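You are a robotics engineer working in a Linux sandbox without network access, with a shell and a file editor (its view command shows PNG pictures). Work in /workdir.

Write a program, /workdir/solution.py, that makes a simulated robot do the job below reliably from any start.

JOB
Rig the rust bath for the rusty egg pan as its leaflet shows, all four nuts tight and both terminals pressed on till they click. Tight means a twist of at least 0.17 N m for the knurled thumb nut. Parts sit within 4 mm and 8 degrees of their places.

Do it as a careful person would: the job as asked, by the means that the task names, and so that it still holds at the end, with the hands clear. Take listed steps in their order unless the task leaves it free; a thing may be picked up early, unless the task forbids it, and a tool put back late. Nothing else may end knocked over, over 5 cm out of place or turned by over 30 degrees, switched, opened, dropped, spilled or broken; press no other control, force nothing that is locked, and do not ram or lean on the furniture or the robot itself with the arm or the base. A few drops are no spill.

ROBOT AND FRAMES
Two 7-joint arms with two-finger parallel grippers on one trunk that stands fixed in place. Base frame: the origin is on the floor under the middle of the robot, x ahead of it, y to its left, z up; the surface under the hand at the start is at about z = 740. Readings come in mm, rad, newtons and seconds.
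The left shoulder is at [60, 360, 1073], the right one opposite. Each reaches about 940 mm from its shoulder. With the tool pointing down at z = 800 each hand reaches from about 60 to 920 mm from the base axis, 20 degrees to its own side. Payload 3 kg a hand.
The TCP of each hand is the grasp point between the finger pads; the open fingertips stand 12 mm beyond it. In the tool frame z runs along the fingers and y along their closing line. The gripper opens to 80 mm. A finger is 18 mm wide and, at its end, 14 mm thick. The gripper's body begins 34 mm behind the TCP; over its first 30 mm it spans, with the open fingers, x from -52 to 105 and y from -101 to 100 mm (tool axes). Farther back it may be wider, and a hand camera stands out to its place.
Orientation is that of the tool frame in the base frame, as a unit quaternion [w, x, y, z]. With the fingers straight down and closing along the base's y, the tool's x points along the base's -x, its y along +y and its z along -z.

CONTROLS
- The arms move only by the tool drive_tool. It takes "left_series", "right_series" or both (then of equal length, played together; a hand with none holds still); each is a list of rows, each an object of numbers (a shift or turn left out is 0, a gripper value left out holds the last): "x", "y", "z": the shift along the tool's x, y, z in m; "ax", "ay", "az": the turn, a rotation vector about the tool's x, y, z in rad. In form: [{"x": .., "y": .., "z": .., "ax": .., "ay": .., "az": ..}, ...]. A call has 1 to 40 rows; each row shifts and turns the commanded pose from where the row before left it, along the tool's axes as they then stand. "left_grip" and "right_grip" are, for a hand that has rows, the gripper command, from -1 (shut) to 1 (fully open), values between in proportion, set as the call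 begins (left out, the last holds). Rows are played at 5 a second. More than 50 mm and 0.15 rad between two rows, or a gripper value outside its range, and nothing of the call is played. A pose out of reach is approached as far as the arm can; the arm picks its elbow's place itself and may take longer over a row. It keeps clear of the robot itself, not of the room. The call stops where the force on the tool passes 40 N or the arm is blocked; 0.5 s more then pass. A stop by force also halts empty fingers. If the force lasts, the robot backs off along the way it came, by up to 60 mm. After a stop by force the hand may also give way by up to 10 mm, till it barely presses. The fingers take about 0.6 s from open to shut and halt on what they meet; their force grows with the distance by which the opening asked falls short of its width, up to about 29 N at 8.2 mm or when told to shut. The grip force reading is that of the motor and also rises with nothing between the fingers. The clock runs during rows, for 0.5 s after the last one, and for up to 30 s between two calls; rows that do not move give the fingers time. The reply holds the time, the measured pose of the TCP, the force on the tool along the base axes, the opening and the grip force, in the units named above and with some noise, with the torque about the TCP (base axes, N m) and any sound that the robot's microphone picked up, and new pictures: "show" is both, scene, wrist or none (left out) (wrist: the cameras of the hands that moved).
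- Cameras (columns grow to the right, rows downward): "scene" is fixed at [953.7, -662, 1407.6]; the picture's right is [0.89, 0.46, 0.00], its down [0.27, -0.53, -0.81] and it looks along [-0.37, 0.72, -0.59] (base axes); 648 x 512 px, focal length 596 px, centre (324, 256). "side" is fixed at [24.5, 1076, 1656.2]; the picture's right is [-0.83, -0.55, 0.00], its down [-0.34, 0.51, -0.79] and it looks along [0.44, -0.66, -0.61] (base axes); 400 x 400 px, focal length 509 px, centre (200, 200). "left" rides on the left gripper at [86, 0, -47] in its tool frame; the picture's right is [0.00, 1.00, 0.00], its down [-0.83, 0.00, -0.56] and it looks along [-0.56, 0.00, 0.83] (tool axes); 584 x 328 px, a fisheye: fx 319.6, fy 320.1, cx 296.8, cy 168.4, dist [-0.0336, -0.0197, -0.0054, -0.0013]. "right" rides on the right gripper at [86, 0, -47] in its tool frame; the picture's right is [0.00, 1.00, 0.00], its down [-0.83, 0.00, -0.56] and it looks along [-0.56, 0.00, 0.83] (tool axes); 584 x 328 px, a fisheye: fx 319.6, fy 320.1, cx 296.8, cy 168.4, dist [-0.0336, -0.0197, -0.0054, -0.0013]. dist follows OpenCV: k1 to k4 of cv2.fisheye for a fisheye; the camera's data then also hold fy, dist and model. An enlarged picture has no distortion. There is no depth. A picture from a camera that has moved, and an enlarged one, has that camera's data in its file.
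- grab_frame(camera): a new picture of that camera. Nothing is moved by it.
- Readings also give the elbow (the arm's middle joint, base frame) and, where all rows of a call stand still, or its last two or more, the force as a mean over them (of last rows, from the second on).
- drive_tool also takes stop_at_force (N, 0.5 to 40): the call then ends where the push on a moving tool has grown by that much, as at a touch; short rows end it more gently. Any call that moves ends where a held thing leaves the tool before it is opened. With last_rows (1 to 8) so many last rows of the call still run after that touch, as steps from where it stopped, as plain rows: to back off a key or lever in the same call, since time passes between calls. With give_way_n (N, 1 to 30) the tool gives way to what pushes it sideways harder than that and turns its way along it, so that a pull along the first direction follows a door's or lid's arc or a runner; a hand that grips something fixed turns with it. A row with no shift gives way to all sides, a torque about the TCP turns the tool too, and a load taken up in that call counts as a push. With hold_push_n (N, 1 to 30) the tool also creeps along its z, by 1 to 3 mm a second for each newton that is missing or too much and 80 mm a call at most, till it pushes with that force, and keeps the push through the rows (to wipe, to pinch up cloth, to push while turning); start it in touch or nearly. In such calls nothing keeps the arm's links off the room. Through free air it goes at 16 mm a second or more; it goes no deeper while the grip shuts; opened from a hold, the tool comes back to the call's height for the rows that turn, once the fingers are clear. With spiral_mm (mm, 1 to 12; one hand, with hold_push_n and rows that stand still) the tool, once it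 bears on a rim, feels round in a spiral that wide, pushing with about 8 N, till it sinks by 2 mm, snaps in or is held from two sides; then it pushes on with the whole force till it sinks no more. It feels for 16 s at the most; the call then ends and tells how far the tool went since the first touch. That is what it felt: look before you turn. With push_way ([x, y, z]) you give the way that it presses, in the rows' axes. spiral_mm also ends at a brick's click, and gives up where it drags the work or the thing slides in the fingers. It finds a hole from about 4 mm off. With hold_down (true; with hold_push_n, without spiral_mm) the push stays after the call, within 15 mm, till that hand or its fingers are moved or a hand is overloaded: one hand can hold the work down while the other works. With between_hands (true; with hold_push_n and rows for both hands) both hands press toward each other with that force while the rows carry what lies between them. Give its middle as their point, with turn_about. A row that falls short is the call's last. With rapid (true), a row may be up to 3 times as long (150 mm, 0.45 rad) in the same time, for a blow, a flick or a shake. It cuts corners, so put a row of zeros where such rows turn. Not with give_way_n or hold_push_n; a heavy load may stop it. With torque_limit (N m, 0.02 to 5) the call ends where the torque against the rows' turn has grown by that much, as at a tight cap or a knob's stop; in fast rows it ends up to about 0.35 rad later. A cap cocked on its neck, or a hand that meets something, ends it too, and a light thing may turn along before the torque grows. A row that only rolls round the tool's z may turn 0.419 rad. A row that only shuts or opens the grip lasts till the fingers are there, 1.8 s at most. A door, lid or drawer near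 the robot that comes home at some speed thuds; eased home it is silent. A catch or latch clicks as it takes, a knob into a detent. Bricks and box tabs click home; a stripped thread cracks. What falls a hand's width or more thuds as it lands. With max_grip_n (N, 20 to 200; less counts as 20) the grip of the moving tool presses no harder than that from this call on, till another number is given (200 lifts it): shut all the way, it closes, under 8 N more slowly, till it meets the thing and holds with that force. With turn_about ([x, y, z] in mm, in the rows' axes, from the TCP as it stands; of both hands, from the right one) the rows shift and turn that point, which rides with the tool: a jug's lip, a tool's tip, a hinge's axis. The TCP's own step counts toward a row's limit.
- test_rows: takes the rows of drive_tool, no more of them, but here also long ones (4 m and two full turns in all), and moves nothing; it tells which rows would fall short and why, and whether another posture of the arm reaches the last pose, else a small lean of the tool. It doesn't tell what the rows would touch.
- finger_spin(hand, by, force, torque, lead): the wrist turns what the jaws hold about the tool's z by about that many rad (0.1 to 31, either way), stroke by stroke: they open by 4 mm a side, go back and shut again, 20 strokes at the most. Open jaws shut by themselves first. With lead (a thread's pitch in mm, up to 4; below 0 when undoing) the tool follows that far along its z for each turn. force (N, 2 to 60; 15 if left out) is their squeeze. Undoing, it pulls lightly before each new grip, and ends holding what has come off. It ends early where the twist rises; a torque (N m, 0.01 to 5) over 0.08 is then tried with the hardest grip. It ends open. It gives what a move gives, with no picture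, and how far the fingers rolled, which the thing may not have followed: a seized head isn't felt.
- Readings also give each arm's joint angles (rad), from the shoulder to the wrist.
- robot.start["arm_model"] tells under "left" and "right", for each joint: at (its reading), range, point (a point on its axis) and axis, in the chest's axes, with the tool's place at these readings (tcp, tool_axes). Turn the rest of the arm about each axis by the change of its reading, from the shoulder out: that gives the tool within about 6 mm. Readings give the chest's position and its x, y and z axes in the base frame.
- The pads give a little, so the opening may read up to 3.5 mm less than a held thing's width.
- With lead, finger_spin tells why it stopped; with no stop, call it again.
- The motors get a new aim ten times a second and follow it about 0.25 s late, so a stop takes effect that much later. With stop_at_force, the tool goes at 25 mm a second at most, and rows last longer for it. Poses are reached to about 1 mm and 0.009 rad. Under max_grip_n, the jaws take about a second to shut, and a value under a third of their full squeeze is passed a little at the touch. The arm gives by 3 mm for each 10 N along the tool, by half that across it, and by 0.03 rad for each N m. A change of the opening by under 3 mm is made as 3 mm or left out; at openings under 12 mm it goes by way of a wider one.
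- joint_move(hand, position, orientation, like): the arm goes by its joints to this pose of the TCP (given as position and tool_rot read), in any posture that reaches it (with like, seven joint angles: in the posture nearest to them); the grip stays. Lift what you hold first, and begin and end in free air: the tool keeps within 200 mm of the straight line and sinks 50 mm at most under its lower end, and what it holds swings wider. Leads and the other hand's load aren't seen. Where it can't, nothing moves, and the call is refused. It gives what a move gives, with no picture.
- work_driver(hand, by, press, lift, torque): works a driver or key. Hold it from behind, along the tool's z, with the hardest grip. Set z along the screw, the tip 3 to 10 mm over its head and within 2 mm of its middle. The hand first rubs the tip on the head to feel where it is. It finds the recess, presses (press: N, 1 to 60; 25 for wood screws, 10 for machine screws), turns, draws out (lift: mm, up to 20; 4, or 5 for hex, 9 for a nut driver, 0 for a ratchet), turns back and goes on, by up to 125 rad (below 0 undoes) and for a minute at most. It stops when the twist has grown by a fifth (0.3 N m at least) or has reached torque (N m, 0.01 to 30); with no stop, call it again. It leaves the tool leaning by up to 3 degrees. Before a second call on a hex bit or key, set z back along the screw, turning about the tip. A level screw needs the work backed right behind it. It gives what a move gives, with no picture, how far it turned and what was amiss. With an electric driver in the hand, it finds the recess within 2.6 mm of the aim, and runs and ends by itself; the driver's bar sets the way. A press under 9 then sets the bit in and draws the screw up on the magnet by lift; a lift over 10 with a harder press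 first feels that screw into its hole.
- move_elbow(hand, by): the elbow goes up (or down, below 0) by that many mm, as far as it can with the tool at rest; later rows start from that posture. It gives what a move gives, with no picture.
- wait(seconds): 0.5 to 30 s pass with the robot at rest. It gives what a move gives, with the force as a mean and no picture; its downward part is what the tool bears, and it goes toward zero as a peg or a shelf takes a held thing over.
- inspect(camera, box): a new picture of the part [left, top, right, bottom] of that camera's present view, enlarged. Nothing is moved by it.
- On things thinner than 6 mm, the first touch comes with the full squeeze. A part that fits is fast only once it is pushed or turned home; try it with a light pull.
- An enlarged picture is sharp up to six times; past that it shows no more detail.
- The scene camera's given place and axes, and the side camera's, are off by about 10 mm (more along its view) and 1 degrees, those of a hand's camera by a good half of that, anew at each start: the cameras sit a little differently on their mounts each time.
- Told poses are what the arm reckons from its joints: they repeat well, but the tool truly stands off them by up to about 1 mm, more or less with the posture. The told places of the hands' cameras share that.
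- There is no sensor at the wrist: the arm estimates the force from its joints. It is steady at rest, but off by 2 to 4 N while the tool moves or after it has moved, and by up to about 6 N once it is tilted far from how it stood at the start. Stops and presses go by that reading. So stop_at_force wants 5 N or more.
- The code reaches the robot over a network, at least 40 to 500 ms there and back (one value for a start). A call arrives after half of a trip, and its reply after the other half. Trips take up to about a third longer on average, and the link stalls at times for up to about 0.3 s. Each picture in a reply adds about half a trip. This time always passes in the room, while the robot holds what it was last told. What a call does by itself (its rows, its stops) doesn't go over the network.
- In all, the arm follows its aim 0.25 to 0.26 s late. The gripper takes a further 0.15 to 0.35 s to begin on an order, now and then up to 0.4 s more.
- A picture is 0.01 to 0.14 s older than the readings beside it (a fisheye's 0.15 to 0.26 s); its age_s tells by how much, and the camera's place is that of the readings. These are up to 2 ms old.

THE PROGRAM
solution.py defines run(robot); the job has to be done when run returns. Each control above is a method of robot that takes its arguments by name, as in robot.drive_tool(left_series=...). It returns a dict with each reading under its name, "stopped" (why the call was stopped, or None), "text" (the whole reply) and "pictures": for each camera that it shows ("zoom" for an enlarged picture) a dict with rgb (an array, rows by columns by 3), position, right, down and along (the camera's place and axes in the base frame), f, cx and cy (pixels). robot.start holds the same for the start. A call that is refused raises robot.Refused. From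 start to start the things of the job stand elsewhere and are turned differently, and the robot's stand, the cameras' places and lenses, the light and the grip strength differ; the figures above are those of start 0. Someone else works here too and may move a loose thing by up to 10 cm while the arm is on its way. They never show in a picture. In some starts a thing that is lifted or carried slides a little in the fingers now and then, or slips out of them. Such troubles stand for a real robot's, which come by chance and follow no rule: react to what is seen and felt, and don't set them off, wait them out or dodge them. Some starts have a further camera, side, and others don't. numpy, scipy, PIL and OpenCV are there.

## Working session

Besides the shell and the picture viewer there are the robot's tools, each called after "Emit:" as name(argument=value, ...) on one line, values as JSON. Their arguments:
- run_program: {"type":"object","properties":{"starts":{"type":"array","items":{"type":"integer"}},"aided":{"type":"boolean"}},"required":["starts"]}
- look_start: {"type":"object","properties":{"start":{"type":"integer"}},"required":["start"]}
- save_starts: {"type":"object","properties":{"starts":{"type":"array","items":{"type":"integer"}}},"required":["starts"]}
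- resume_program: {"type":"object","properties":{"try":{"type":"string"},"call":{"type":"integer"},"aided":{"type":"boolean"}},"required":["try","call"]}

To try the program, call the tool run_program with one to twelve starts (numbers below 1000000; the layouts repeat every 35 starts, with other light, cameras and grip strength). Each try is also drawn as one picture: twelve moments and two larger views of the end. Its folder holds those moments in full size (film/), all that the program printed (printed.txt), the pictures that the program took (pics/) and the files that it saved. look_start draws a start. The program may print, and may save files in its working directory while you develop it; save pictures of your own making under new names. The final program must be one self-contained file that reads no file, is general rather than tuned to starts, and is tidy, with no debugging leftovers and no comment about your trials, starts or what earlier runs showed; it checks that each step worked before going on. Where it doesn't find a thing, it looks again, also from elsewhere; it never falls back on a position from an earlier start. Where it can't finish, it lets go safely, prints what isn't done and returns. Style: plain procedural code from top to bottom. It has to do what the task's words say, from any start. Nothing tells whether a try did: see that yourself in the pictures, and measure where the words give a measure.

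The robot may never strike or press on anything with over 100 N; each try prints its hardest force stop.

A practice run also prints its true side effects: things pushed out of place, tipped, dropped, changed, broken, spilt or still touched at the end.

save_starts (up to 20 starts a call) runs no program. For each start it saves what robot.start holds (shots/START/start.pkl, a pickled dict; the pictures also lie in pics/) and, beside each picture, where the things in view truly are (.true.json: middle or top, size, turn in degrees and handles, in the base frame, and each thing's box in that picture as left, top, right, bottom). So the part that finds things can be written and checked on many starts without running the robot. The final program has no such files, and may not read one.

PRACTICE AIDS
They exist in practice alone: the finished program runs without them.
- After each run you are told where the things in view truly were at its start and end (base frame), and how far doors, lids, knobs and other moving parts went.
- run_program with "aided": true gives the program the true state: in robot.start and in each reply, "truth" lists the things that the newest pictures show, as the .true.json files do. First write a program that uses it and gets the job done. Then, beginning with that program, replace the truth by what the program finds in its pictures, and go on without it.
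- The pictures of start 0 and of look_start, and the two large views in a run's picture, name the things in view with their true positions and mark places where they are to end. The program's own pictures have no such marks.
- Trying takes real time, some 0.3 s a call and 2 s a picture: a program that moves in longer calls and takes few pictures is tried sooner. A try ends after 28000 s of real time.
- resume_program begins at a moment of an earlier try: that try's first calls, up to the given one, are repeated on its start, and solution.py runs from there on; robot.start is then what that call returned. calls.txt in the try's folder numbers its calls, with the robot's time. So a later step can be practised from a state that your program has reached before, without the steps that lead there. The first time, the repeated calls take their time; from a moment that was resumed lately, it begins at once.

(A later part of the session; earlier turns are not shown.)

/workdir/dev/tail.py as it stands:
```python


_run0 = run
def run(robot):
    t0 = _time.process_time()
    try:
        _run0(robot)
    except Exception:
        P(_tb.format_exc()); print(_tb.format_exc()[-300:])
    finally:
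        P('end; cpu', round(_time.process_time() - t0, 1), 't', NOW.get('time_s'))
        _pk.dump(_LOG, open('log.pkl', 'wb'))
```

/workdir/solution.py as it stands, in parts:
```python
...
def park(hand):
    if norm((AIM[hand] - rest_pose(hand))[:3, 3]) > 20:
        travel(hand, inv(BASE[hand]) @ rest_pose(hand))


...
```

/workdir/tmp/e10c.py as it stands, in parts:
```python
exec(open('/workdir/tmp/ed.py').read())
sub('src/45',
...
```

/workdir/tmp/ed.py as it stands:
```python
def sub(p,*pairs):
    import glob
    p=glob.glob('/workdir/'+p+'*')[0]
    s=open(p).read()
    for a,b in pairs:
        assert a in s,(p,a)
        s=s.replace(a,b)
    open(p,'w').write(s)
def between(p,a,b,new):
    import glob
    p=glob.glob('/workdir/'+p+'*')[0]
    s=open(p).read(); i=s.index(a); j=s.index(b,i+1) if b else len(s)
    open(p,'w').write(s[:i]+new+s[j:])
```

```bash
cd /workdir && cat src/55_* src/60_*
```

```text
# ---------------------------------------------------------------- looking for the parts

def middle_and_size(name, pose):
    points = apply(pose, PARTS[name]['shape']['edges'][:, 0])
    return (points.min(0) + points.max(0)) / 2, norm(np.ptp(points, axis=0))


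def look_at(hand, name, pose):
    middle, size = middle_and_size(name, pose)
    return look(hand, middle, size + 50)


def close_ups(hand, name, pose):
    """Two pictures from different sides of the place where the part is thought to be."""
    place = apply(pose, heart_of(name))
    size = 2 * norm(PARTS[name]['shape']['edges'][:, 0] - heart_of(name), axis=1).max() + 40
    poses = np.array([viewpoint(place, max(190, size) + more, yaw, pitch)
                      for more in (0, 50, 110, 180) for yaw in range(0, 360, 20) for pitch in (0, -16)])
    eyes = (poses @ TOLD_CAMERA)[:, :3, 3]
    ways = unit(eyes - place)
    marks = place + [[x, y, 4] for x in (-9, 0, 9) for y in (-9, 0, 9)]
    others = solids_of(other for other in PARTS if other != name and other not in loose_parts())
    covered = hidden(np.tile(marks, (len(poses), 1)), np.repeat(eyes, len(marks), axis=0), others, 3).reshape(len(poses), -1).mean(1)
    costs = awkwardness(hand, poses, [80], room_in(swollen(height_map(name), 10) + 15)) + norm(eyes - place, axis=1) / 60 + 8 * covered
    views, missed = [], []
    for _ in range(2):
        best = first_reachable(hand, poses, costs, missed)
        if best is None:
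            raise Trouble(f'the {hand} hand cannot get a view of the {name}')
        travel(hand, poses[best], opening=80)
        views.append(look(hand, place, size))
        costs = costs + 12 * np.abs(ways @ ways[best] - 0.65)
    return views


def survey(yaws):
    """Pictures of all the board from above."""
    views = []
    for hand in ('left', 'right'):
        for x, y in ((-90, 140), (160, 140), (160, 290), (-90, 290)):
            poses = np.array([viewpoint((x, SIDE[hand] * y, 0), 380, -SIDE[hand] * yaw, pitch) for pitch in (-32, -18, 0) for yaw in yaws])
            best = first_reachable(hand, poses, np.arange(len(poses)), [])
            if best is not None:
                travel(hand, poses[best], opening=80)
                views.append(look(hand))
    return views


def sightings(name, views):
    """Rough poses of what looks like the part in the views, the likeliest first."""
    scored = []
    for view in views:
        for place in blobs(view, name):
            cues = [cue_for(view, name)]
            pose = likely_poses(name, [view], cues, place)[0]
            cover, whole = overlap(name, [view], cues, pose), in_picture(view, project(view, place), 25)
            if cover > (0.15 if whole else 0.3):
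                scored.append(((cover + 2 * refined(name, [view], pose)[1]) * (1 if whole else 0.5), pose))
    found = []
    for _, pose in sorted(scored, key=lambda entry: -entry[0]):
        if all(norm(apply(pose, heart_of(name)) - apply(other, heart_of(name))) > 19 for other in found):
            found.append(pose)
    return found


def guesses_for(name):
    """Where to look for the part: where it was last, then wherever a survey shows its like. Notes the other loose parts too."""
    if PARTS[name]['pose'] is not None:
        yield PARTS[name]['pose']
    for yaws in ((90, 140, 30), (20, 160, 90)):
        views, seen = survey(yaws), {}
        for other in [name] + [loose for loose in loose_parts() if loose != name]:
            kind = other.rstrip(' 1234')
            if kind not in seen:
                seen[kind] = sightings(other, views)
                if other == name:
                    guesses = seen[kind][:5]
            PARTS[other]['pose'] = seen[kind].pop(0) if seen[kind] else None
        yield from guesses
    yield PARTS[name]['stand']


def leaning_fit(name, views):
    """The best fit of the part as it may lean in or on its rack, and the quality of that fit."""
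    mouth, fits = frame(PARTS[name]['stand'][:3, 3] + [0, 0, 28]), []
    for lean, way in itertools.product((8, 17, 26, 35), range(0, 360, 20)):
        seed = mouth @ spin('z', way) @ spin('x', lean) @ spin('z', -way) @ inv(mouth) @ shift(z=20) @ PARTS[name]['stand']
        pose, _ = fit_part(name, views, seed, (8, 8, 8, 0.15, 0.15, 0.1), (14, 10, 7, 5, 4, 3, 2), frame(apply(seed, heart_of(name))))
        fits.append(refined(name, views, pose))
    return max(fits, key=lambda fit: fit[1])


def examine(name, guess):
    """Looks closely at a small or strayed part. Gives its pose, or None where it isn't there."""
    part = PARTS[name]
    place = apply(guess, heart_of(name))
    part['taker'] = 'left' if apply(BASE['right'], place)[1] > 150 else 'right'
    views = close_ups(part['taker'], name, guess)
    if tilt_of(guess) < 10 and min(norm(guess[:3, 3] - home[:3, 3]) for home in (part['stand'], on_tank(part['seat']))) < 10:
        pose, quality = refined(name, views, guess)
        if quality > 0.45 and tilt_of(pose) < 10 and dot_agreement(name, views, pose) >= 0 and not (part['small'] and unrest(name, pose)):
            return pose
    if is_racked(name) and norm(place - apply(part['stand'], heart_of(name))) < 50:
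        pose, quality = leaning_fit(name, views)
        if quality > 0.6:
            return pose
    pose, cover, quality = search_pose(name, views, place)
    if norm(apply(pose, heart_of(name)) - place) > 14 and cover > 0.3:
        pose, cover, quality = search_pose(name, close_ups(part['taker'], name, pose), apply(pose, heart_of(name)))
    return pose if cover > 0.3 and quality > 0.4 else None


def locate(name):
    part = PARTS[name]
    for guess in guesses_for(name):
        pose = examine(name, guess)
        if pose is not None:
            break
    else:
        part['pose'] = None
        raise Trouble(f'the {name} was not found')
    either_way_up = name.startswith(('short link', 'long link'))
    part['pose'] = upended(name, pose) if either_way_up and tilt_of(pose) > 90 else pose
    for other in loose_parts():
        if other != name and PARTS[other]['pose'] is not None and norm(
                apply(PARTS[other]['pose'], heart_of(other)) - apply(pose, heart_of(name))) < 13:
            PARTS[other]['pose'] = None


def measure_post():
    pose, quality = fit_part('post', close_ups('right', 'post', POST_TOP), POST_TOP, (2, 2, 1, 0, 0, 0))
    if quality > 0.35:
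        PARTS['post']['pose'] = pose
        for name in loose_parts():
            PARTS[name]['stand'] = pose @ inv(POST_TOP) @ PARTS[name]['stand']
# ---------------------------------------------------------------- taking parts and setting them down

def lower(hand, *goals, force):
    """Goes down through the goals till something is felt, in short rows at the end."""
    if move(hand, *goals[:-1], shift(z=6) @ goals[-1], step=5, stop_at_force=force):
        move(hand, goals[-1], step=2, stop_at_force=force)


def grasp(name, hold, size, opening):
    part = PARTS[name]
    hand = part['taker']
    travel(hand, part['pose'] @ hold, opening, above=35)
    pivot = frame(apply(part['pose'], heart_of(name))) if part['small'] else part['pose']
    pose, quality = fit_part(name, [look(hand)], part['pose'], (1.5, 1.5, 0.2, *np.divide(part['sway'], 3), 0.015), pivot=pivot)
    if 0 < quality < 0.25:
        raise Trouble(f'the {name} is no longer where it was')
    goal = pose @ hold
    must_move(hand, shift(z=25) @ goal, goal, step=8, stop_at_force=10)
    set_opening(hand, 0)
    if abs(width(hand) - size) > 2.5:
        set_opening(hand, opening)
        raise Trouble(f'the {name} is not between the fingers')
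    miss = (inv(tool(hand)) @ goal)[:3, 3] * [1, 0, 1]
    part.update(hand=hand, size=size, grip=frame(miss) @ inv(hold), pose=pose)


def fit_held(name, views, now, wary):
    """Measures how the part sits in the tool at `now`; if wary, also where it has slid or swung between the pads."""
    part = PARTS[name]
    spread = (1.5, 0.3, 1, 0.004, 0.03, 0.004) if part['small'] else (3, 0.4, 3, 0.004, 0.05, 0.004)
    pose, quality = fit_part(name, views, now @ part['grip'], spread, pivot=now)
    down = unit(-now[2, :3] * [1, 0, 1])
    slips = [frame(length * down) for length in (4, 8, 13, 19, 26)]
    slips += [shift(4 * x, 0, 4 * z) for x, z in ((1, 0), (-1, 0), (0, 1), (0, -1))] + [spin('y', angle) for angle in (-12, -6, 6, 12)]
    if wary and quality < 0.75:
        best = max((fit_part(name, views, now @ slip @ part['grip'], spread, pivot=now) for slip in slips), key=lambda fit: fit[1])
        if best[1] > max(quality + 0.1, 0.45):
            pose, quality = best
    if quality > 0.25:
        part['grip'] = inv(now) @ pose


def regauge(name):
    """Measures the grip with the hand's own camera."""
    hand = PARTS[name]['hand']
    fit_held(name, [look(hand)], tool(hand), True)


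def lift(name):
    """Lifts the part, out of a rack the way it leans. Where it slides far in the fingers, it is set back."""
    part = PARTS[name]
    hand, pose, taken = part['hand'], part['pose'], part['grip']
    start = aimed(hand)
    up = pose[:3, 2] if tilt_of(pose) < (40 if is_racked(name) else 10) else np.array([0, 0, 1])
    must_move(hand, frame(45 * up) @ start, step=15)
    # One camera sees too little of a large part; its grip is measured over the tank, with both.
    if part['small']:
        regauge(name)
    if abs(width(hand) - part['size']) > 2.5 or norm((part['grip'] @ inv(taken))[:3, 3]) > 12:
        lower(hand, shift(z=-3) @ start, force=7)
        let_go(name)
        raise Trouble(f'the {name} slid in the fingers')


def drag(name):
    """Draws a part that the fingers can't get round into the open, with the shut fingertips on its top."""
    hand = PARTS[name]['taker']
    start, way = plan_drag(name)
    travel(hand, start, opening=0, above=15)
    if move(hand, shift(z=-6) @ start, step=3, stop_at_force=5):
        raise Trouble(f'the {name} is no longer where it was')
    pressed = shift(z=-2) @ tool(hand)
    move(hand, pressed, frame(way) @ pressed, step=4)
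    must_move(hand, shift(z=40) @ aimed(hand), step=15)
    PARTS[name]['pose'] = frame(way) @ PARTS[name]['pose']


def let_go(name):
    part = PARTS[name]
    hand, pose = part['hand'], pose_of(name)
    clear = shift(z=60) @ aimed(hand)
    set_opening(hand, max(part['size'], width(hand)) + part['slack'])
    part.update(hand=None, pose=pose)
    # After a press the commanded pose lies deep, and the first move falls short.
    if not move(hand, clear, step=15):
        must_move(hand, clear, step=15)


def put_down(name, target):
    """Sets the held part down at the pose, feeling about where it should sink into something and does not."""
    part = PARTS[name]
    hand = part['hand']
    points = apply(target, skin(part['shape']['solids'], 4))
    above = 8 - min(0, over(points, height_map()).min())
    travel(hand, target @ inv(part['grip']), above=above)
    regauge(name)
    goal = target @ inv(part['grip'])
    across = np.append(unit(goal[:2, 1]), 0)
    for along, aside in ((0, 0), (3, 0), (-3, 0), (0, 3), (0, -3), (6, 0), (-6, 0), (3, 3), (-3, 3), (3, -3), (-3, -3)):
        off = frame(along * np.cross(across, (0, 0, 1)) + aside * across)
        must_move(hand, shift(z=above) @ off @ goal, step=10)
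        lower(hand, shift(z=-1.5) @ off @ goal, force=7)
        if goal[2, 3] + 4 < tool(hand)[2, 3] < goal[2, 3] + above - 20:
            lower(hand, off @ goal, force=16)
        if tool(hand)[2, 3] < goal[2, 3] + max(9, above / 4):
            return let_go(name)
        must_move(hand, at_height(aimed(hand), goal[2, 3] + above), step=10)
    raise Trouble(f'the {name} does not go down where it is to stand')


def lay_aside(name):
    """Sets the held part down on a free spot, as it is held."""
    hand = PARTS[name]['hand']
    points = apply(pose_of(name), skin(PARTS[name]['shape']['solids'], 4))
    foot = np.append(points[:, :2].mean(0), points[:, 2].min())
    others = [apply(PARTS[other]['pose'], heart_of(other)) for other in loose_parts() if PARTS[other]['pose'] is not None]
    spot = max((spot for spot in ROOMY_SPOTS if spot[2] == 0), key=lambda spot: min([norm(other - spot) for other in others] + [60]))
    goal = frame(spot - foot) @ tool(hand)
    travel(hand, goal, above=40)
    lower(hand, shift(z=-6) @ goal, force=7)
    let_go(name)


# ---------------------------------------------------------------- seating parts on the tank

def registered(view):
    """The view with the arm's error taken out, by where it shows the tank."""
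    tank, _ = fit_part('tank', [view], PARTS['tank']['pose'], (0.8, 0.8, 0.8, 0, 0, 0.003), (2.5, 1.5, 1, 1), on_tank(shift(z=RIM)))
    error = on_tank(inv(tank))
    return dict(view, pose=error @ view['pose'], error=error)


def watch_tank(hand):
    """Puts the idle hand where its camera sees the work on the tank."""
    for yaw in (65, 80, 95):
        goal = on_tank(viewpoint((0, 0, 185), 400, -SIDE[hand] * yaw, 25))
        if norm(aimed(hand)[:3, 3] - goal[:3, 3]) < 5:
            return
        if reachable(hand, goal):
            return travel(hand, goal, opening=80)
    raise Trouble(f'the {hand} hand cannot get a view of the tank')


def work_views(name, hand):
    """The working hand's picture and, for a large part, the idle hand's."""
    views = [look(hand)] + ([] if PARTS[name]['small'] else [look_at(OTHER[hand], name, pose_of(name))])
    return [registered(view) for view in views]


def gauge(name, wary):
    """Measures the grip over the tank. Gives the views and the arm's error against the tank."""
    hand = PARTS[name]['hand']
    views = work_views(name, hand)
    fit_held(name, views, views[0]['error'] @ tool(hand), wary)
    return views, views[0]['error']


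def refit(name, views):
    """Measures anew where a seated part stands in its play. Gives how it is off its seat."""
    part = PARTS[name]
    pose, quality = fit_part(name, views, part['pose'], (0.5, 0.5, 0.2, 0.006, 0.006, 0.01), (3, 2, 1, 1))
    if quality > 0.3:
        part['pose'] = pose
    return part['pose'] @ inv(on_tank(part['seat']))


def way_in(name, seat, views):
    """The poses that the part has to pass, from just over its seat down."""
    part = PARTS[name]
    if part['base']:
        seat = frame(apply(refit(part['base'], views), seat[:3, 3]) - seat[:3, 3]) @ seat
    hover = shift(z=part['entry']) @ seat
    if name != 'bridge':
        return [hover, seat]
    handle = apply(PARTS['tank']['pose'], (0, 0, 188))
    hover = shift(*(apply(refit('pan', views), handle) - handle)[:2]) @ hover
    return [hover, shift(z=-25) @ hover, shift(z=25) @ seat, seat]


def line_up(name, seat):
    """Brings the held part over its seat. Gives the tool's goals from there down."""
    part = PARTS[name]
    hand = part['hand']
    for k in range(4):
        views, error = gauge(name, k == 0)
        poses = [inv(error) @ pose for pose in way_in(name, seat, views)]
        off = apart(part['shape'], pose_of(name), at_height(poses[0], pose_of(name)[2, 3]))
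        must_move(hand, poses[0] @ inv(part['grip']), step=10)
        if off < 4:
            break
    steady = aimed(hand)
    steady[:3, 3] = -tool(hand)[:3, :3] @ part['grip'][:3, 3]
    return [frame(pose[:3, 3]) @ steady for pose in poses]


def lower_onto(name, target):
    """Lowers the held part into its seat, but for the way that it is screwed or pressed. Gives the seat as it now stands."""
    part = PARTS[name]
    hand, proud, seat = part['hand'], part['proud'], inv(PARTS['tank']['pose']) @ target
    for forces in ((8, 14), (14, 18, 18)):
        travel(hand, on_tank(seat) @ inv(part['grip']), above=part['entry'] + 16)
        if not part['small']:
            watch_tank(OTHER[hand])
        for force in forces:
            goals = line_up(name, on_tank(seat))
            lower(hand, *goals[:-1], shift(z=proud - 2.5) @ goals[-1], force=force)
            _, error = gauge(name, False)
            if is_home(name, error @ pose_of(name), on_tank(seat), proud):
                return on_tank(seat)
            must_move(hand, at_height(aimed(hand), goals[0][2, 3]), step=10)
        follow_tank(hand)
    raise Trouble(f'the {name} does not go down onto its seat')


def screw_down(name):
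    hand = PARTS[name]['hand']
    for _ in range(6):
        reply = call('finger_spin', hand=hand, by=31, force=15, torque=0.27, lead=1.0)
        AIM[hand] = told_pose(hand)
        if 'rose to the torque' in reply['text'] or 'shut on nothing' in reply['text']:
            break
    return 'rose to the torque' in reply['text']


def press_on(name):
    hand = PARTS[name]['hand']
    for force in (27, 30):
        call('drive_tool', **{hand + '_series': [{'z': 0.0}] * 15}, hold_push_n=force)
        AIM[hand] = told_pose(hand)
        if any('snap' in sound or 'click' in sound for sound in SOUNDS):
            return True
    return False


def is_home(name, pose, seat, proud):
    """Whether the part stands in its seat, but for `proud` mm."""
    askew = tilt_of(pose) if PARTS[name]['turns'] > 4 else math.degrees(norm(turn_of(inv(seat) @ pose)))
    off = apply(pose, heart_of(name)) - apply(seat, heart_of(name))
    return norm(off[:2]) + askew / 2 < 4.5 and -2.5 < off[2] < proud + 2


def fasten(name, seat):
    """Makes the part fast on its seat, lets go of it and looks whether it sits there."""
    part = PARTS[name]
    hand = part['hand']
    fast = screw_down(name) if 'nut' in name else press_on(name) if 'cap' in name else True
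    let_go(name)
    part['pose'] = seat
    pose, quality = fit_part(name, work_views(name, hand), seat, (1.5, 1.5, 1, 0.02, 0.02, 0.02))
    if not (fast and quality > 0.25 and is_home(name, pose, seat, 0)):
        raise Trouble(f'the {name} does not sit fast on its seat')
    part.update(pose=pose, done=True)
```

```bash
cd /workdir
python3 - <<'EOF'
exec(open('/workdir/tmp/ed.py').read())
sub('src/70',('''    views = []
    for yaw in (40, 130):''','''    views = []
    park('left')
    for yaw in (40, 130):'''))
sub('src/60',("for force in (27, 30):","for force in (27, 30, 30):"))
EOF
./build.py final && wc solution.py && awk 'length>140' solution.py | wc -l && python3 -m pyflakes solution.py 2>&1 | head; grep -n "print(\|open(\|TODO\|DEV\|truth" solution.py
python3 - <<'EOF'
import ast,re
src=open('/workdir/solution.py').read()
t=ast.parse(src)
names=[n.name for n in t.body if isinstance(n,ast.FunctionDef)]+[x.id for n in t.body if isinstance(n,ast.Assign) for tg in n.targets for x in ast.walk(tg) if isinstance(x,ast.Name)]
for n in names:
    if len(re.findall(r'\b'+n+r'\b',src))<2: print('unused',n)
import collections
print([n for n,c in collections.Counter(names).items() if c>1])
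EOF
grep -n "#" solution.py | grep -v "^.*# -----" 
```

```text
 1764 11029 85856 solution.py
0
python3.13: No module named pyflakes
1715:            print(f'Trying again: {trouble}.')
1758:        print(f'Stopping: {trouble}.')
1762:        print(f'The hands are not all clear: {trouble}.')
1764:    print('Not done: ' + ', '.join(undone) if undone else 'The rust bath is rigged.')
unused run
[]
18:LINK = {}       # the robot itself
19:NOW = {}        # the newest readings
20:AIM = {}        # per hand: the commanded pose in the base frame
21:BASE = {}       # per hand: the tank's frame in the base frame, as that arm reckons it
22:MOUNT = {}      # per hand: how its camera truly sits off its told place
23:TINT = {}       # per hand: the board's colour in its camera
24:AWKWARD = {'left': [], 'right': []}     # per hand: the poses that it failed to get to
25:SOUNDS = []     # what the microphone has picked up
26:PARTS = {}      # per part: its shape, its last known pose and the hand that holds it
94:# A shape has solids (pose, half sizes, round or not) and points along its edges.
95:# An edge point is a row of four vectors: its place, the edge's direction and the normals of the two faces.
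606:        # The motors' aims are coarse: a small miss says little about the commanded pose.
1035:GAPS = (9.0, 6.0)           # by how much the fingers open wider than the part: with room, and in a tight place
1036:WORST_PICKS = (4.0, 12.0)   # how awkward it may be to take it
1053:    # Shoulder, elbow and wrist form a triangle; the forearm's axis is cranked against its side.
1423:    # One camera sees too little of a large part; its grip is measured over the tank, with both.
1451:    # After a press the commanded pose lies deep, and the first move falls short.
```

Emit:
run_program(starts=[200,201,202,203,204,205,206,207,208,209,210,211])

```text
start 200: the program ran to its end; ended at 1668 s after 669 calls; force stops 0; side effects: none; picture: runs/033_start200/film.png
truly, at the start (base frame, mm): plastic screen middle [608.0, 105.0, 814.0], turned -90.0 degrees; plastic screen middle [663.0, 105.0, 814.0], turned -90.0 degrees; steel anode middle [495.0, -80.0, 825.0], turned -90.0 degrees; steel anode middle [495.0, -135.0, 825.0], turned -90.0 degrees; steel anode middle [495.0, -190.0, 825.0], turned -90.0 degrees; steel anode middle [495.0, -245.0, 825.0], turned -90.0 degrees; rusty egg pan middle [600.0, -120.0, 840.0], turned -90.0 degrees; wooden bridge middle [587.0, 380.0, 772.0], turned -90.0 degrees; short copper link middle [380.0, 380.0, 767.0], turned -90.0 degrees; short copper link middle [428.0, 380.0, 767.0], turned -90.0 degrees; long copper link middle [476.0, 380.0, 767.0], turned -90.0 degrees; copper terminal link middle [524.0, 380.0, 775.0], turned -90.0 degrees; stem thermometer middle [419.0, -157.0, 764.0], turned -76.0 degrees; knurled thumb nut middle [489.0, -293.0, 760.0], turned 39.0 degrees; knurled thumb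 nut middle [584.0, -35.0, 760.0], turned 119.0 degrees; knurled thumb nut middle [462.0, -162.0, 760.0], turned -102.0 degrees
truly, at the end (base frame, mm): plastic screen middle [428.0, 105.0, 828.0], turned -90.0 degrees; plastic screen middle [492.0, 104.0, 828.0], turned -90.0 degrees; steel anode middle [518.0, 195.0, 839.0], turned -95.0 degrees; steel anode middle [402.0, 195.0, 839.0], turned -94.0 degrees; steel anode middle [518.0, 15.0, 839.0], turned -95.0 degrees; steel anode middle [402.0, 15.0, 839.0], turned -94.0 degrees; rusty egg pan middle [461.0, 105.0, 854.0], turned -90.0 degrees; wooden bridge middle [461.0, 105.0, 878.0], turned -90.0 degrees; short copper link middle [461.0, 195.0, 899.0], turned 0.0 degrees; short copper link middle [459.0, 15.0, 899.0], turned -1.0 degrees; long copper link middle [519.0, 105.0, 902.0], turned -90.0 degrees; copper terminal link middle [402.0, 106.0, 910.0], turned -90.0 degrees; stem thermometer middle [461.0, 46.0, 856.0], turned -44.0 degrees; knurled thumb nut middle [402.0, 15.0, 912.0], turned -4.0 degrees; knurled thumb nut middle [518.0, 15.0, 912.0], turned 38.0 degrees; knurled thumb nut middle [402.0, 195.0, 912.0], turned -61.0 degrees
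Trying again: the pan slipped out of the fingers.
The rust bath is rigged.

start 201: the program ran to its end; ended at 1926 s after 703 calls; force stops 0; side effects: none; picture: runs/033_start201/film.png
truly, at the start (base frame, mm): plastic screen middle [608.0, 55.0, 814.0], turned -90.0 degrees; plastic screen middle [663.0, 55.0, 814.0], turned -90.0 degrees; steel anode middle [495.0, -130.0, 825.0], turned -90.0 degrees; steel anode middle [495.0, -185.0, 825.0], turned -90.0 degrees; steel anode middle [495.0, -240.0, 825.0], turned -90.0 degrees; steel anode middle [495.0, -295.0, 825.0], turned -90.0 degrees; rusty egg pan middle [600.0, -170.0, 840.0], turned -90.0 degrees; wooden bridge middle [587.0, 330.0, 772.0], turned -90.0 degrees; short copper link middle [380.0, 330.0, 767.0], turned -90.0 degrees; short copper link middle [428.0, 330.0, 767.0], turned -90.0 degrees; long copper link middle [476.0, 330.0, 767.0], turned -90.0 degrees; copper terminal link middle [524.0, 330.0, 775.0], turned -90.0 degrees; stem thermometer middle [669.0, -247.0, 764.0], turned 166.0 degrees; knurled thumb nut middle [399.0, -248.0, 760.0], turned 0.0 degrees; knurled thumb nut middle [531.0, -224.0, 760.0], turned 20.0 degrees; knurled thumb nut middle [508.0, -337.0, 760.0], turned -159.0 degrees
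truly, at the end (base frame, mm): plastic screen middle [428.0, 55.0, 828.0], turned -90.0 degrees; plastic screen middle [492.0, 55.0, 828.0], turned -90.0 degrees; steel anode middle [518.0, 145.0, 839.0], turned -95.0 degrees; steel anode middle [402.0, 145.0, 839.0], turned -95.0 degrees; steel anode middle [518.0, -35.0, 839.0], turned -95.0 degrees; steel anode middle [402.0, -35.0, 839.0], turned -92.0 degrees; rusty egg pan middle [461.0, 55.0, 854.0], turned -90.0 degrees; wooden bridge middle [460.0, 55.0, 878.0], turned -90.0 degrees; short copper link middle [461.0, 144.0, 899.0], turned 0.0 degrees; short copper link middle [461.0, -36.0, 899.0], turned -180.0 degrees; long copper link middle [519.0, 57.0, 902.0], turned -90.0 degrees; copper terminal link middle [402.0, 55.0, 910.0], turned -90.0 degrees; stem thermometer middle [460.0, -5.0, 856.0], turned -56.0 degrees; knurled thumb nut middle [402.0, 145.0, 912.0], turned -22.0 degrees; knurled thumb nut middle [518.0, 145.0, 912.0], turned 61.0 degrees; knurled thumb nut middle [402.0, -35.0, 912.0], turned 155.0 degrees
Trying again: the anode 1 slipped out of the fingers.
Trying again: the short link 2 slipped out of the fingers.
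Trying again: the short link 2 is no longer where it was.
Trying again: the left hand cannot get at the short link 2.
The rust bath is rigged.

start 202: the program ran to its end; ended at 1647 s after 601 calls; force stops 0; side effects: none; picture: runs/033_start202/film.png
truly, at the start (base frame, mm): plastic screen middle [608.0, 55.0, 814.0], turned -90.0 degrees; plastic screen middle [663.0, 55.0, 814.0], turned -90.0 degrees; steel anode middle [495.0, -130.0, 825.0], turned -90.0 degrees; steel anode middle [495.0, -185.0, 825.0], turned -90.0 degrees; steel anode middle [495.0, -240.0, 825.0], turned -90.0 degrees; steel anode middle [495.0, -295.0, 825.0], turned -90.0 degrees; rusty egg pan middle [600.0, -170.0, 840.0], turned -90.0 degrees; wooden bridge middle [587.0, 330.0, 772.0], turned -90.0 degrees; short copper link middle [380.0, 330.0, 767.0], turned -90.0 degrees; short copper link middle [428.0, 330.0, 767.0], turned -90.0 degrees; long copper link middle [476.0, 330.0, 767.0], turned -90.0 degrees; copper terminal link middle [524.0, 330.0, 775.0], turned -90.0 degrees; stem thermometer middle [655.0, -128.0, 764.0], turned -16.0 degrees; knurled thumb nut middle [545.0, -361.0, 760.0], turned -80.0 degrees; knurled thumb nut middle [423.0, -276.0, 760.0], turned 115.0 degrees; knurled thumb nut middle [375.0, -184.0, 760.0], turned 146.0 degrees
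truly, at the end (base frame, mm): plastic screen middle [427.0, 56.0, 828.0], turned -90.0 degrees; plastic screen middle [492.0, 54.0, 828.0], turned -90.0 degrees; steel anode middle [518.0, 145.0, 839.0], turned -95.0 degrees; steel anode middle [402.0, 145.0, 839.0], turned -95.0 degrees; steel anode middle [518.0, -35.0, 839.0], turned -95.0 degrees; steel anode middle [402.0, -35.0, 839.0], turned -94.0 degrees; rusty egg pan middle [461.0, 55.0, 854.0], turned -90.0 degrees; wooden bridge middle [461.0, 55.0, 878.0], turned -90.0 degrees; short copper link middle [461.0, 144.0, 899.0], turned 1.0 degrees; short copper link middle [460.0, -36.0, 899.0], turned 0.0 degrees; long copper link middle [519.0, 56.0, 902.0], turned -90.0 degrees; copper terminal link middle [403.0, 56.0, 910.0], turned -90.0 degrees; stem thermometer middle [462.0, -4.0, 856.0], turned -155.0 degrees; knurled thumb nut middle [518.0, -35.0, 912.0], turned -107.0 degrees; knurled thumb nut middle [402.0, -35.0, 912.0], turned 141.0 degrees; knurled thumb nut middle [402.0, 145.0, 912.0], turned 138.0 degrees
The rust bath is rigged.

start 203: the program ran to its end; ended at 1993 s after 672 calls; force stops 1, the hardest at 40 N; side effects: none; picture: runs/033_start203/film.png
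truly, at the start (base frame, mm): plastic screen middle [608.0, 105.0, 814.0], turned -90.0 degrees; plastic screen middle [663.0, 105.0, 814.0], turned -90.0 degrees; steel anode middle [495.0, -80.0, 825.0], turned -90.0 degrees; steel anode middle [495.0, -135.0, 825.0], turned -90.0 degrees; steel anode middle [495.0, -190.0, 825.0], turned -90.0 degrees; steel anode middle [495.0, -245.0, 825.0], turned -90.0 degrees; rusty egg pan middle [600.0, -120.0, 840.0], turned -90.0 degrees; wooden bridge middle [587.0, 380.0, 772.0], turned -90.0 degrees; short copper link middle [380.0, 380.0, 767.0], turned -90.0 degrees; short copper link middle [428.0, 380.0, 767.0], turned -90.0 degrees; long copper link middle [476.0, 380.0, 767.0], turned -90.0 degrees; copper terminal link middle [524.0, 380.0, 775.0], turned -90.0 degrees; stem thermometer middle [468.0, -300.0, 764.0], turned 69.0 degrees; knurled thumb nut middle [435.0, -244.0, 760.0], turned -25.0 degrees; knurled thumb nut middle [333.0, -138.0, 752.0], turned 92.0 degrees; knurled thumb nut middle [457.0, -100.0, 760.0], turned -59.0 degrees
truly, at the end (base frame, mm): plastic screen middle [428.0, 106.0, 828.0], turned -90.0 degrees; plastic screen middle [493.0, 105.0, 828.0], turned -90.0 degrees; steel anode middle [519.0, 195.0, 839.0], turned -95.0 degrees; steel anode middle [403.0, 196.0, 839.0], turned -94.0 degrees; steel anode middle [518.0, 15.0, 839.0], turned -94.0 degrees; steel anode middle [402.0, 15.0, 839.0], turned -94.0 degrees; rusty egg pan middle [461.0, 105.0, 854.0], turned -90.0 degrees; wooden bridge middle [462.0, 105.0, 878.0], turned -90.0 degrees; short copper link middle [461.0, 194.0, 899.0], turned 0.0 degrees; short copper link middle [461.0, 15.0, 899.0], turned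 0.0 degrees; long copper link middle [519.0, 105.0, 902.0], turned -90.0 degrees; copper terminal link middle [403.0, 104.0, 910.0], turned -90.0 degrees; stem thermometer middle [462.0, 46.0, 856.0], turned 34.0 degrees; knurled thumb nut middle [403.0, 196.0, 912.0], turned 17.0 degrees; knurled thumb nut middle [402.0, 15.0, 912.0], turned -14.0 degrees; knurled thumb nut middle [519.0, 195.0, 912.0], turned -82.0 degrees
Trying again: the right arm does not get to where it is wanted.
The rust bath is rigged.

start 204: the program ran to its end; ended at 1796 s after 612 calls; force stops 0; side effects: none; picture: runs/033_start204/film.png
truly, at the start (base frame, mm): plastic screen middle [708.0, 55.0, 814.0], turned -90.0 degrees; plastic screen middle [763.0, 55.0, 814.0], turned -90.0 degrees; steel anode middle [595.0, -130.0, 825.0], turned -90.0 degrees; steel anode middle [595.0, -185.0, 825.0], turned -90.0 degrees; steel anode middle [595.0, -240.0, 825.0], turned -90.0 degrees; steel anode middle [595.0, -295.0, 825.0], turned -90.0 degrees; rusty egg pan middle [700.0, -170.0, 840.0], turned -90.0 degrees; wooden bridge middle [687.0, 330.0, 772.0], turned -90.0 degrees; short copper link middle [480.0, 330.0, 767.0], turned -90.0 degrees; short copper link middle [528.0, 330.0, 767.0], turned -90.0 degrees; long copper link middle [576.0, 330.0, 767.0], turned -90.0 degrees; copper terminal link middle [624.0, 330.0, 775.0], turned -90.0 degrees; stem thermometer middle [725.0, -316.0, 764.0], turned -54.0 degrees; knurled thumb nut middle [527.0, 214.0, 760.0], turned 10.0 degrees; knurled thumb nut middle [639.0, -217.0, 760.0], turned -115.0 degrees; knurled thumb nut middle [680.0, -353.0, 760.0], turned -104.0 degrees
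truly, at the end (base frame, mm): plastic screen middle [528.0, 54.0, 828.0], turned -90.0 degrees; plastic screen middle [593.0, 54.0, 828.0], turned -90.0 degrees; steel anode middle [618.0, 145.0, 839.0], turned -95.0 degrees; steel anode middle [502.0, 145.0, 839.0], turned -95.0 degrees; steel anode middle [618.0, -35.0, 839.0], turned -95.0 degrees; steel anode middle [503.0, -35.0, 839.0], turned -91.0 degrees; rusty egg pan middle [561.0, 55.0, 854.0], turned -90.0 degrees; wooden bridge middle [560.0, 54.0, 878.0], turned -90.0 degrees; short copper link middle [560.0, 145.0, 899.0], turned 1.0 degrees; short copper link middle [561.0, -35.0, 899.0], turned 0.0 degrees; long copper link middle [618.0, 56.0, 902.0], turned -90.0 degrees; copper terminal link middle [503.0, 56.0, 910.0], turned -90.0 degrees; stem thermometer middle [561.0, -5.0, 856.0], turned 145.0 degrees; knurled thumb nut middle [618.0, 145.0, 912.0], turned 95.0 degrees; knurled thumb nut middle [502.0, 145.0, 912.0], turned -90.0 degrees; knurled thumb nut middle [618.0, -35.0, 912.0], turned -84.0 degrees
The rust bath is rigged.

start 205: the program ran to its end; ended at 1941 s after 732 calls; force stops 0; side effects: none; picture: runs/033_start205/film.png
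truly, at the start (base frame, mm): plastic screen middle [708.0, 205.0, 814.0], turned -90.0 degrees; plastic screen middle [763.0, 205.0, 814.0], turned -90.0 degrees; steel anode middle [595.0, 20.0, 825.0], turned -90.0 degrees; steel anode middle [595.0, -35.0, 825.0], turned -90.0 degrees; steel anode middle [595.0, -90.0, 825.0], turned -90.0 degrees; steel anode middle [595.0, -145.0, 825.0], turned -90.0 degrees; rusty egg pan middle [700.0, -20.0, 840.0], turned -90.0 degrees; wooden bridge middle [687.0, 480.0, 772.0], turned -90.0 degrees; short copper link middle [480.0, 480.0, 767.0], turned -90.0 degrees; short copper link middle [528.0, 480.0, 767.0], turned -90.0 degrees; long copper link middle [576.0, 480.0, 767.0], turned -90.0 degrees; copper terminal link middle [624.0, 480.0, 775.0], turned -90.0 degrees; stem thermometer middle [743.0, -86.0, 764.0], turned 35.0 degrees; knurled thumb nut middle [510.0, 50.0, 760.0], turned 74.0 degrees; knurled thumb nut middle [740.0, -17.0, 760.0], turned 86.0 degrees; knurled thumb nut middle [659.0, -81.0, 760.0], turned 159.0 degrees
truly, at the end (base frame, mm): plastic screen middle [528.0, 204.0, 828.0], turned -90.0 degrees; plastic screen middle [593.0, 205.0, 828.0], turned -90.0 degrees; steel anode middle [618.0, 295.0, 839.0], turned -95.0 degrees; steel anode middle [502.0, 295.0, 839.0], turned -95.0 degrees; steel anode middle [618.0, 115.0, 839.0], turned -95.0 degrees; steel anode middle [502.0, 115.0, 839.0], turned -94.0 degrees; rusty egg pan middle [560.0, 205.0, 854.0], turned -90.0 degrees; wooden bridge middle [561.0, 204.0, 878.0], turned -90.0 degrees; short copper link middle [561.0, 295.0, 899.0], turned 0.0 degrees; short copper link middle [561.0, 116.0, 899.0], turned -1.0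 degrees; long copper link middle [618.0, 206.0, 902.0], turned -89.0 degrees; copper terminal link middle [503.0, 205.0, 910.0], turned -90.0 degrees; stem thermometer middle [562.0, 146.0, 856.0], turned 145.0 degrees; knurled thumb nut middle [502.0, 295.0, 912.0], turned -14.0 degrees; knurled thumb nut middle [502.0, 115.0, 912.0], turned 173.0 degrees; knurled thumb nut middle [618.0, 115.0, 912.0], turned -147.0 degrees
The rust bath is rigged.

start 206: the program ran to its end; ended at 1776 s after 716 calls; force stops 0; side effects: none; picture: runs/033_start206/film.png
truly, at the start (base frame, mm): plastic screen middle [612.0, 55.0, 814.0], turned -90.0 degrees; plastic screen middle [667.0, 55.0, 814.0], turned -90.0 degrees; steel anode middle [495.0, -130.0, 825.0], turned -90.0 degrees; steel anode middle [495.0, -185.0, 825.0], turned -90.0 degrees; steel anode middle [495.0, -240.0, 825.0], turned -90.0 degrees; steel anode middle [495.0, -295.0, 825.0], turned -90.0 degrees; rusty egg pan middle [600.0, -170.0, 840.0], turned -90.0 degrees; wooden bridge middle [587.0, 330.0, 772.0], turned -90.0 degrees; short copper link middle [380.0, 330.0, 767.0], turned -90.0 degrees; short copper link middle [428.0, 330.0, 767.0], turned -90.0 degrees; long copper link middle [476.0, 330.0, 767.0], turned -90.0 degrees; copper terminal link middle [524.0, 330.0, 775.0], turned -90.0 degrees; stem thermometer middle [558.0, -292.0, 764.0], turned 28.0 degrees; knurled thumb nut middle [574.0, -89.0, 760.0], turned 114.0 degrees; knurled thumb nut middle [504.0, -354.0, 760.0], turned -42.0 degrees; knurled thumb nut middle [580.0, -10.0, 760.0], turned -1.0 degrees
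truly, at the end (base frame, mm): plastic screen middle [428.0, 55.0, 828.0], turned -90.0 degrees; plastic screen middle [492.0, 55.0, 828.0], turned -90.0 degrees; steel anode middle [518.0, 145.0, 839.0], turned -95.0 degrees; steel anode middle [402.0, 145.0, 839.0], turned -95.0 degrees; steel anode middle [518.0, -35.0, 839.0], turned -95.0 degrees; steel anode middle [402.0, -35.0, 839.0], turned -94.0 degrees; rusty egg pan middle [461.0, 55.0, 854.0], turned -90.0 degrees; wooden bridge middle [460.0, 54.0, 878.0], turned -90.0 degrees; short copper link middle [461.0, 144.0, 899.0], turned 0.0 degrees; short copper link middle [460.0, -35.0, 899.0], turned -1.0 degrees; long copper link middle [519.0, 56.0, 902.0], turned -90.0 degrees; copper terminal link middle [403.0, 55.0, 910.0], turned -90.0 degrees; stem thermometer middle [461.0, -4.0, 856.0], turned -5.0 degrees; knurled thumb nut middle [402.0, -35.0, 912.0], turned 32.0 degrees; knurled thumb nut middle [518.0, 145.0, 912.0], turned -67.0 degrees; knurled thumb nut middle [518.0, -35.0, 912.0], turned -67.0 degrees
Trying again: the nut 2 is no longer where it was.
The rust bath is rigged.

start 207: the program ran to its end; ended at 1670 s after 674 calls; force stops 0; side effects: none; picture: runs/033_start207/film.png
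truly, at the start (base frame, mm): plastic screen middle [658.0, 105.0, 814.0], turned -90.0 degrees; plastic screen middle [713.0, 105.0, 814.0], turned -90.0 degrees; steel anode middle [545.0, -80.0, 825.0], turned -90.0 degrees; steel anode middle [545.0, -135.0, 825.0], turned -90.0 degrees; steel anode middle [545.0, -190.0, 825.0], turned -90.0 degrees; steel anode middle [545.0, -245.0, 825.0], turned -90.0 degrees; rusty egg pan middle [650.0, -120.0, 840.0], turned -90.0 degrees; wooden bridge middle [637.0, 380.0, 772.0], turned -90.0 degrees; short copper link middle [430.0, 380.0, 767.0], turned -90.0 degrees; short copper link middle [478.0, 380.0, 767.0], turned -90.0 degrees; long copper link middle [526.0, 380.0, 767.0], turned -90.0 degrees; copper terminal link middle [574.0, 380.0, 775.0], turned -90.0 degrees; stem thermometer middle [511.0, -279.0, 764.0], turned -151.0 degrees; knurled thumb nut middle [424.0, -142.0, 760.0], turned 28.0 degrees; knurled thumb nut middle [570.0, -293.0, 760.0], turned 150.0 degrees; knurled thumb nut middle [583.0, -159.0, 760.0], turned -34.0 degrees
truly, at the end (base frame, mm): plastic screen middle [478.0, 105.0, 828.0], turned -90.0 degrees; plastic screen middle [542.0, 105.0, 828.0], turned -90.0 degrees; steel anode middle [568.0, 195.0, 839.0], turned -95.0 degrees; steel anode middle [452.0, 195.0, 839.0], turned -95.0 degrees; steel anode middle [568.0, 15.0, 839.0], turned -95.0 degrees; steel anode middle [452.0, 15.0, 839.0], turned -92.0 degrees; rusty egg pan middle [511.0, 106.0, 854.0], turned -90.0 degrees; wooden bridge middle [511.0, 105.0, 878.0], turned -90.0 degrees; short copper link middle [510.0, 195.0, 899.0], turned 0.0 degrees; short copper link middle [511.0, 16.0, 899.0], turned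 -1.0 degrees; long copper link middle [568.0, 106.0, 902.0], turned -90.0 degrees; copper terminal link middle [452.0, 105.0, 910.0], turned -90.0 degrees; stem thermometer middle [511.0, 46.0, 856.0], turned -145.0 degrees; knurled thumb nut middle [568.0, 15.0, 912.0], turned -15.0 degrees; knurled thumb nut middle [452.0, 15.0, 912.0], turned 110.0 degrees; knurled thumb nut middle [568.0, 195.0, 912.0], turned -15.0 degrees
Trying again: the right arm does not get to where it is wanted.
Trying again: the right arm does not get to where it is wanted.
The rust bath is rigged.

start 208: the program ran to its end; ended at 1934 s after 735 calls; force stops 0; side effects: none; picture: runs/033_start208/film.png
truly, at the start (base frame, mm): plastic screen middle [658.0, 205.0, 814.0], turned -90.0 degrees; plastic screen middle [713.0, 205.0, 814.0], turned -90.0 degrees; steel anode middle [545.0, 20.0, 825.0], turned -90.0 degrees; steel anode middle [545.0, -35.0, 825.0], turned -90.0 degrees; steel anode middle [545.0, -90.0, 825.0], turned -90.0 degrees; steel anode middle [545.0, -145.0, 825.0], turned -90.0 degrees; rusty egg pan middle [650.0, -20.0, 840.0], turned -90.0 degrees; wooden bridge middle [637.0, 480.0, 772.0], turned -90.0 degrees; short copper link middle [430.0, 480.0, 767.0], turned -90.0 degrees; short copper link middle [478.0, 480.0, 767.0], turned -90.0 degrees; long copper link middle [526.0, 480.0, 767.0], turned -90.0 degrees; copper terminal link middle [574.0, 480.0, 775.0], turned -90.0 degrees; stem thermometer middle [564.0, -187.0, 764.0], turned 117.0 degrees; knurled thumb nut middle [588.0, 44.0, 760.0], turned -178.0 degrees; knurled thumb nut middle [398.0, 193.0, 760.0], turned -105.0 degrees; knurled thumb nut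 middle [706.0, -72.0, 760.0], turned -167.0 degrees
truly, at the end (base frame, mm): plastic screen middle [478.0, 205.0, 828.0], turned -90.0 degrees; plastic screen middle [543.0, 204.0, 828.0], turned -90.0 degrees; steel anode middle [568.0, 295.0, 839.0], turned -95.0 degrees; steel anode middle [452.0, 295.0, 839.0], turned -95.0 degrees; steel anode middle [568.0, 115.0, 839.0], turned -95.0 degrees; steel anode middle [452.0, 115.0, 839.0], turned -93.0 degrees; rusty egg pan middle [511.0, 205.0, 854.0], turned -90.0 degrees; wooden bridge middle [511.0, 205.0, 878.0], turned -90.0 degrees; short copper link middle [511.0, 295.0, 899.0], turned 0.0 degrees; short copper link middle [510.0, 116.0, 899.0], turned 0.0 degrees; long copper link middle [569.0, 206.0, 902.0], turned -90.0 degrees; copper terminal link middle [453.0, 206.0, 910.0], turned -90.0 degrees; stem thermometer middle [511.0, 146.0, 856.0], turned 55.0 degrees; knurled thumb nut middle [452.0, 295.0, 912.0], turned -132.0 degrees; knurled thumb nut middle [568.0, 295.0, 912.0], turned -152.0 degrees; knurled thumb nut middle [452.0, 115.0, 912.0], turned -120.0 degrees
Trying again: the short link 1 slipped out of the fingers.
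Trying again: the nut 2 is not between the fingers.
The rust bath is rigged.

start 209: the program ran to its end; ended at 1661 s after 610 calls; force stops 0; side effects: none; picture: runs/033_start209/film.png
truly, at the start (base frame, mm): plastic screen middle [708.0, 55.0, 814.0], turned -90.0 degrees; plastic screen middle [763.0, 55.0, 814.0], turned -90.0 degrees; steel anode middle [595.0, -130.0, 825.0], turned -90.0 degrees; steel anode middle [595.0, -185.0, 825.0], turned -90.0 degrees; steel anode middle [595.0, -240.0, 825.0], turned -90.0 degrees; steel anode middle [595.0, -295.0, 825.0], turned -90.0 degrees; rusty egg pan middle [700.0, -170.0, 840.0], turned -90.0 degrees; wooden bridge middle [687.0, 330.0, 772.0], turned -90.0 degrees; short copper link middle [480.0, 330.0, 767.0], turned -90.0 degrees; short copper link middle [528.0, 330.0, 767.0], turned -90.0 degrees; long copper link middle [576.0, 330.0, 767.0], turned -90.0 degrees; copper terminal link middle [624.0, 330.0, 775.0], turned -90.0 degrees; stem thermometer middle [745.0, -265.0, 764.0], turned -136.0 degrees; knurled thumb nut middle [635.0, -131.0, 760.0], turned 76.0 degrees; knurled thumb nut middle [784.0, -133.0, 760.0], turned 5.0 degrees; knurled thumb nut middle [556.0, -280.0, 760.0], turned -113.0 degrees
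truly, at the end (base frame, mm): plastic screen middle [527.0, 54.0, 828.0], turned -90.0 degrees; plastic screen middle [593.0, 54.0, 828.0], turned -90.0 degrees; steel anode middle [618.0, 145.0, 839.0], turned -95.0 degrees; steel anode middle [502.0, 145.0, 839.0], turned -94.0 degrees; steel anode middle [618.0, -35.0, 839.0], turned -95.0 degrees; steel anode middle [502.0, -35.0, 839.0], turned -94.0 degrees; rusty egg pan middle [561.0, 55.0, 854.0], turned -90.0 degrees; wooden bridge middle [561.0, 55.0, 878.0], turned -90.0 degrees; short copper link middle [560.0, 145.0, 899.0], turned 0.0 degrees; short copper link middle [560.0, -35.0, 899.0], turned 0.0 degrees; long copper link middle [618.0, 56.0, 902.0], turned -90.0 degrees; copper terminal link middle [503.0, 56.0, 910.0], turned -90.0 degrees; stem thermometer middle [561.0, -4.0, 856.0], turned 177.0 degrees; knurled thumb nut middle [618.0, 145.0, 912.0], turned -84.0 degrees; knurled thumb nut middle [502.0, -35.0, 912.0], turned 8.0 degrees; knurled thumb nut middle [618.0, -35.0, 912.0], turned -81.0 degrees
The rust bath is rigged.

start 210: the program ran to its end; ended at 1777 s after 662 calls; force stops 0; side effects: none; picture: runs/033_start210/film.png
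truly, at the start (base frame, mm): plastic screen middle [708.0, 105.0, 814.0], turned -90.0 degrees; plastic screen middle [763.0, 105.0, 814.0], turned -90.0 degrees; steel anode middle [595.0, -80.0, 825.0], turned -90.0 degrees; steel anode middle [595.0, -135.0, 825.0], turned -90.0 degrees; steel anode middle [595.0, -190.0, 825.0], turned -90.0 degrees; steel anode middle [595.0, -245.0, 825.0], turned -90.0 degrees; rusty egg pan middle [700.0, -120.0, 840.0], turned -90.0 degrees; wooden bridge middle [687.0, 380.0, 772.0], turned -90.0 degrees; short copper link middle [480.0, 380.0, 767.0], turned -90.0 degrees; short copper link middle [528.0, 380.0, 767.0], turned -90.0 degrees; long copper link middle [576.0, 380.0, 767.0], turned -90.0 degrees; copper terminal link middle [624.0, 380.0, 775.0], turned -90.0 degrees; stem thermometer middle [740.0, -43.0, 764.0], turned 96.0 degrees; knurled thumb nut middle [506.0, -169.0, 760.0], turned 155.0 degrees; knurled thumb nut middle [679.0, 64.0, 760.0], turned 8.0 degrees; knurled thumb nut middle [768.0, -119.0, 760.0], turned 79.0 degrees
truly, at the end (base frame, mm): plastic screen middle [527.0, 105.0, 828.0], turned -90.0 degrees; plastic screen middle [592.0, 105.0, 828.0], turned -90.0 degrees; steel anode middle [618.0, 195.0, 839.0], turned -95.0 degrees; steel anode middle [502.0, 195.0, 839.0], turned -95.0 degrees; steel anode middle [618.0, 15.0, 839.0], turned -95.0 degrees; steel anode middle [502.0, 15.0, 839.0], turned -94.0 degrees; rusty egg pan middle [561.0, 105.0, 854.0], turned -90.0 degrees; wooden bridge middle [561.0, 105.0, 878.0], turned -90.0 degrees; short copper link middle [561.0, 195.0, 899.0], turned 0.0 degrees; short copper link middle [561.0, 15.0, 899.0], turned 0.0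 degrees; long copper link middle [619.0, 106.0, 902.0], turned -90.0 degrees; copper terminal link middle [502.0, 106.0, 910.0], turned -90.0 degrees; stem thermometer middle [562.0, 47.0, 856.0], turned -165.0 degrees; knurled thumb nut middle [502.0, 15.0, 912.0], turned 128.0 degrees; knurled thumb nut middle [618.0, 195.0, 912.0], turned -150.0 degrees; knurled thumb nut middle [618.0, 15.0, 912.0], turned 122.0 degrees
Trying again: the right arm does not get to where it is wanted.
The rust bath is rigged.

start 211: the program ran to its end; ended at 1929 s after 772 calls; force stops 0; side effects: none; picture: runs/033_start211/film.png
truly, at the start (base frame, mm): plastic screen middle [608.0, 155.0, 814.0], turned -90.0 degrees; plastic screen middle [663.0, 155.0, 814.0], turned -90.0 degrees; steel anode middle [495.0, -30.0, 825.0], turned -90.0 degrees; steel anode middle [495.0, -85.0, 825.0], turned -90.0 degrees; steel anode middle [495.0, -140.0, 825.0], turned -90.0 degrees; steel anode middle [495.0, -195.0, 825.0], turned -90.0 degrees; rusty egg pan middle [600.0, -70.0, 840.0], turned -90.0 degrees; wooden bridge middle [587.0, 430.0, 772.0], turned -90.0 degrees; short copper link middle [380.0, 430.0, 767.0], turned -90.0 degrees; short copper link middle [428.0, 430.0, 767.0], turned -90.0 degrees; long copper link middle [476.0, 430.0, 767.0], turned -90.0 degrees; copper terminal link middle [524.0, 430.0, 775.0], turned -90.0 degrees; stem thermometer middle [507.0, -241.0, 764.0], turned -105.0 degrees; knurled thumb nut middle [666.0, -24.0, 760.0], turned 169.0 degrees; knurled thumb nut middle [557.0, -50.0, 760.0], turned 157.0 degrees; knurled thumb nut middle [446.0, -95.0, 760.0], turned 76.0 degrees
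truly, at the end (base frame, mm): plastic screen middle [427.0, 155.0, 828.0], turned -90.0 degrees; plastic screen middle [492.0, 155.0, 828.0], turned -90.0 degrees; steel anode middle [518.0, 245.0, 839.0], turned -95.0 degrees; steel anode middle [402.0, 245.0, 839.0], turned -94.0 degrees; steel anode middle [518.0, 65.0, 839.0], turned -95.0 degrees; steel anode middle [402.0, 65.0, 839.0], turned -94.0 degrees; rusty egg pan middle [461.0, 155.0, 854.0], turned -90.0 degrees; wooden bridge middle [460.0, 155.0, 878.0], turned -90.0 degrees; short copper link middle [461.0, 245.0, 899.0], turned -1.0 degrees; short copper link middle [461.0, 64.0, 899.0], turned 0.0 degrees; long copper link middle [519.0, 156.0, 902.0], turned -91.0 degrees; copper terminal link middle [403.0, 156.0, 910.0], turned -90.0 degrees; stem thermometer middle [461.0, 96.0, 856.0], turned -104.0 degrees; knurled thumb nut middle [402.0, 65.0, 912.0], turned 171.0 degrees; knurled thumb nut middle [518.0, 245.0, 912.0], turned -146.0 degrees; knurled thumb nut middle [402.0, 245.0, 912.0], turned 117.0 degrees
Trying again: the nut 4 is no longer where it was.
Trying again: the right arm does not get to where it is wanted.
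The rust bath is rigged.
```

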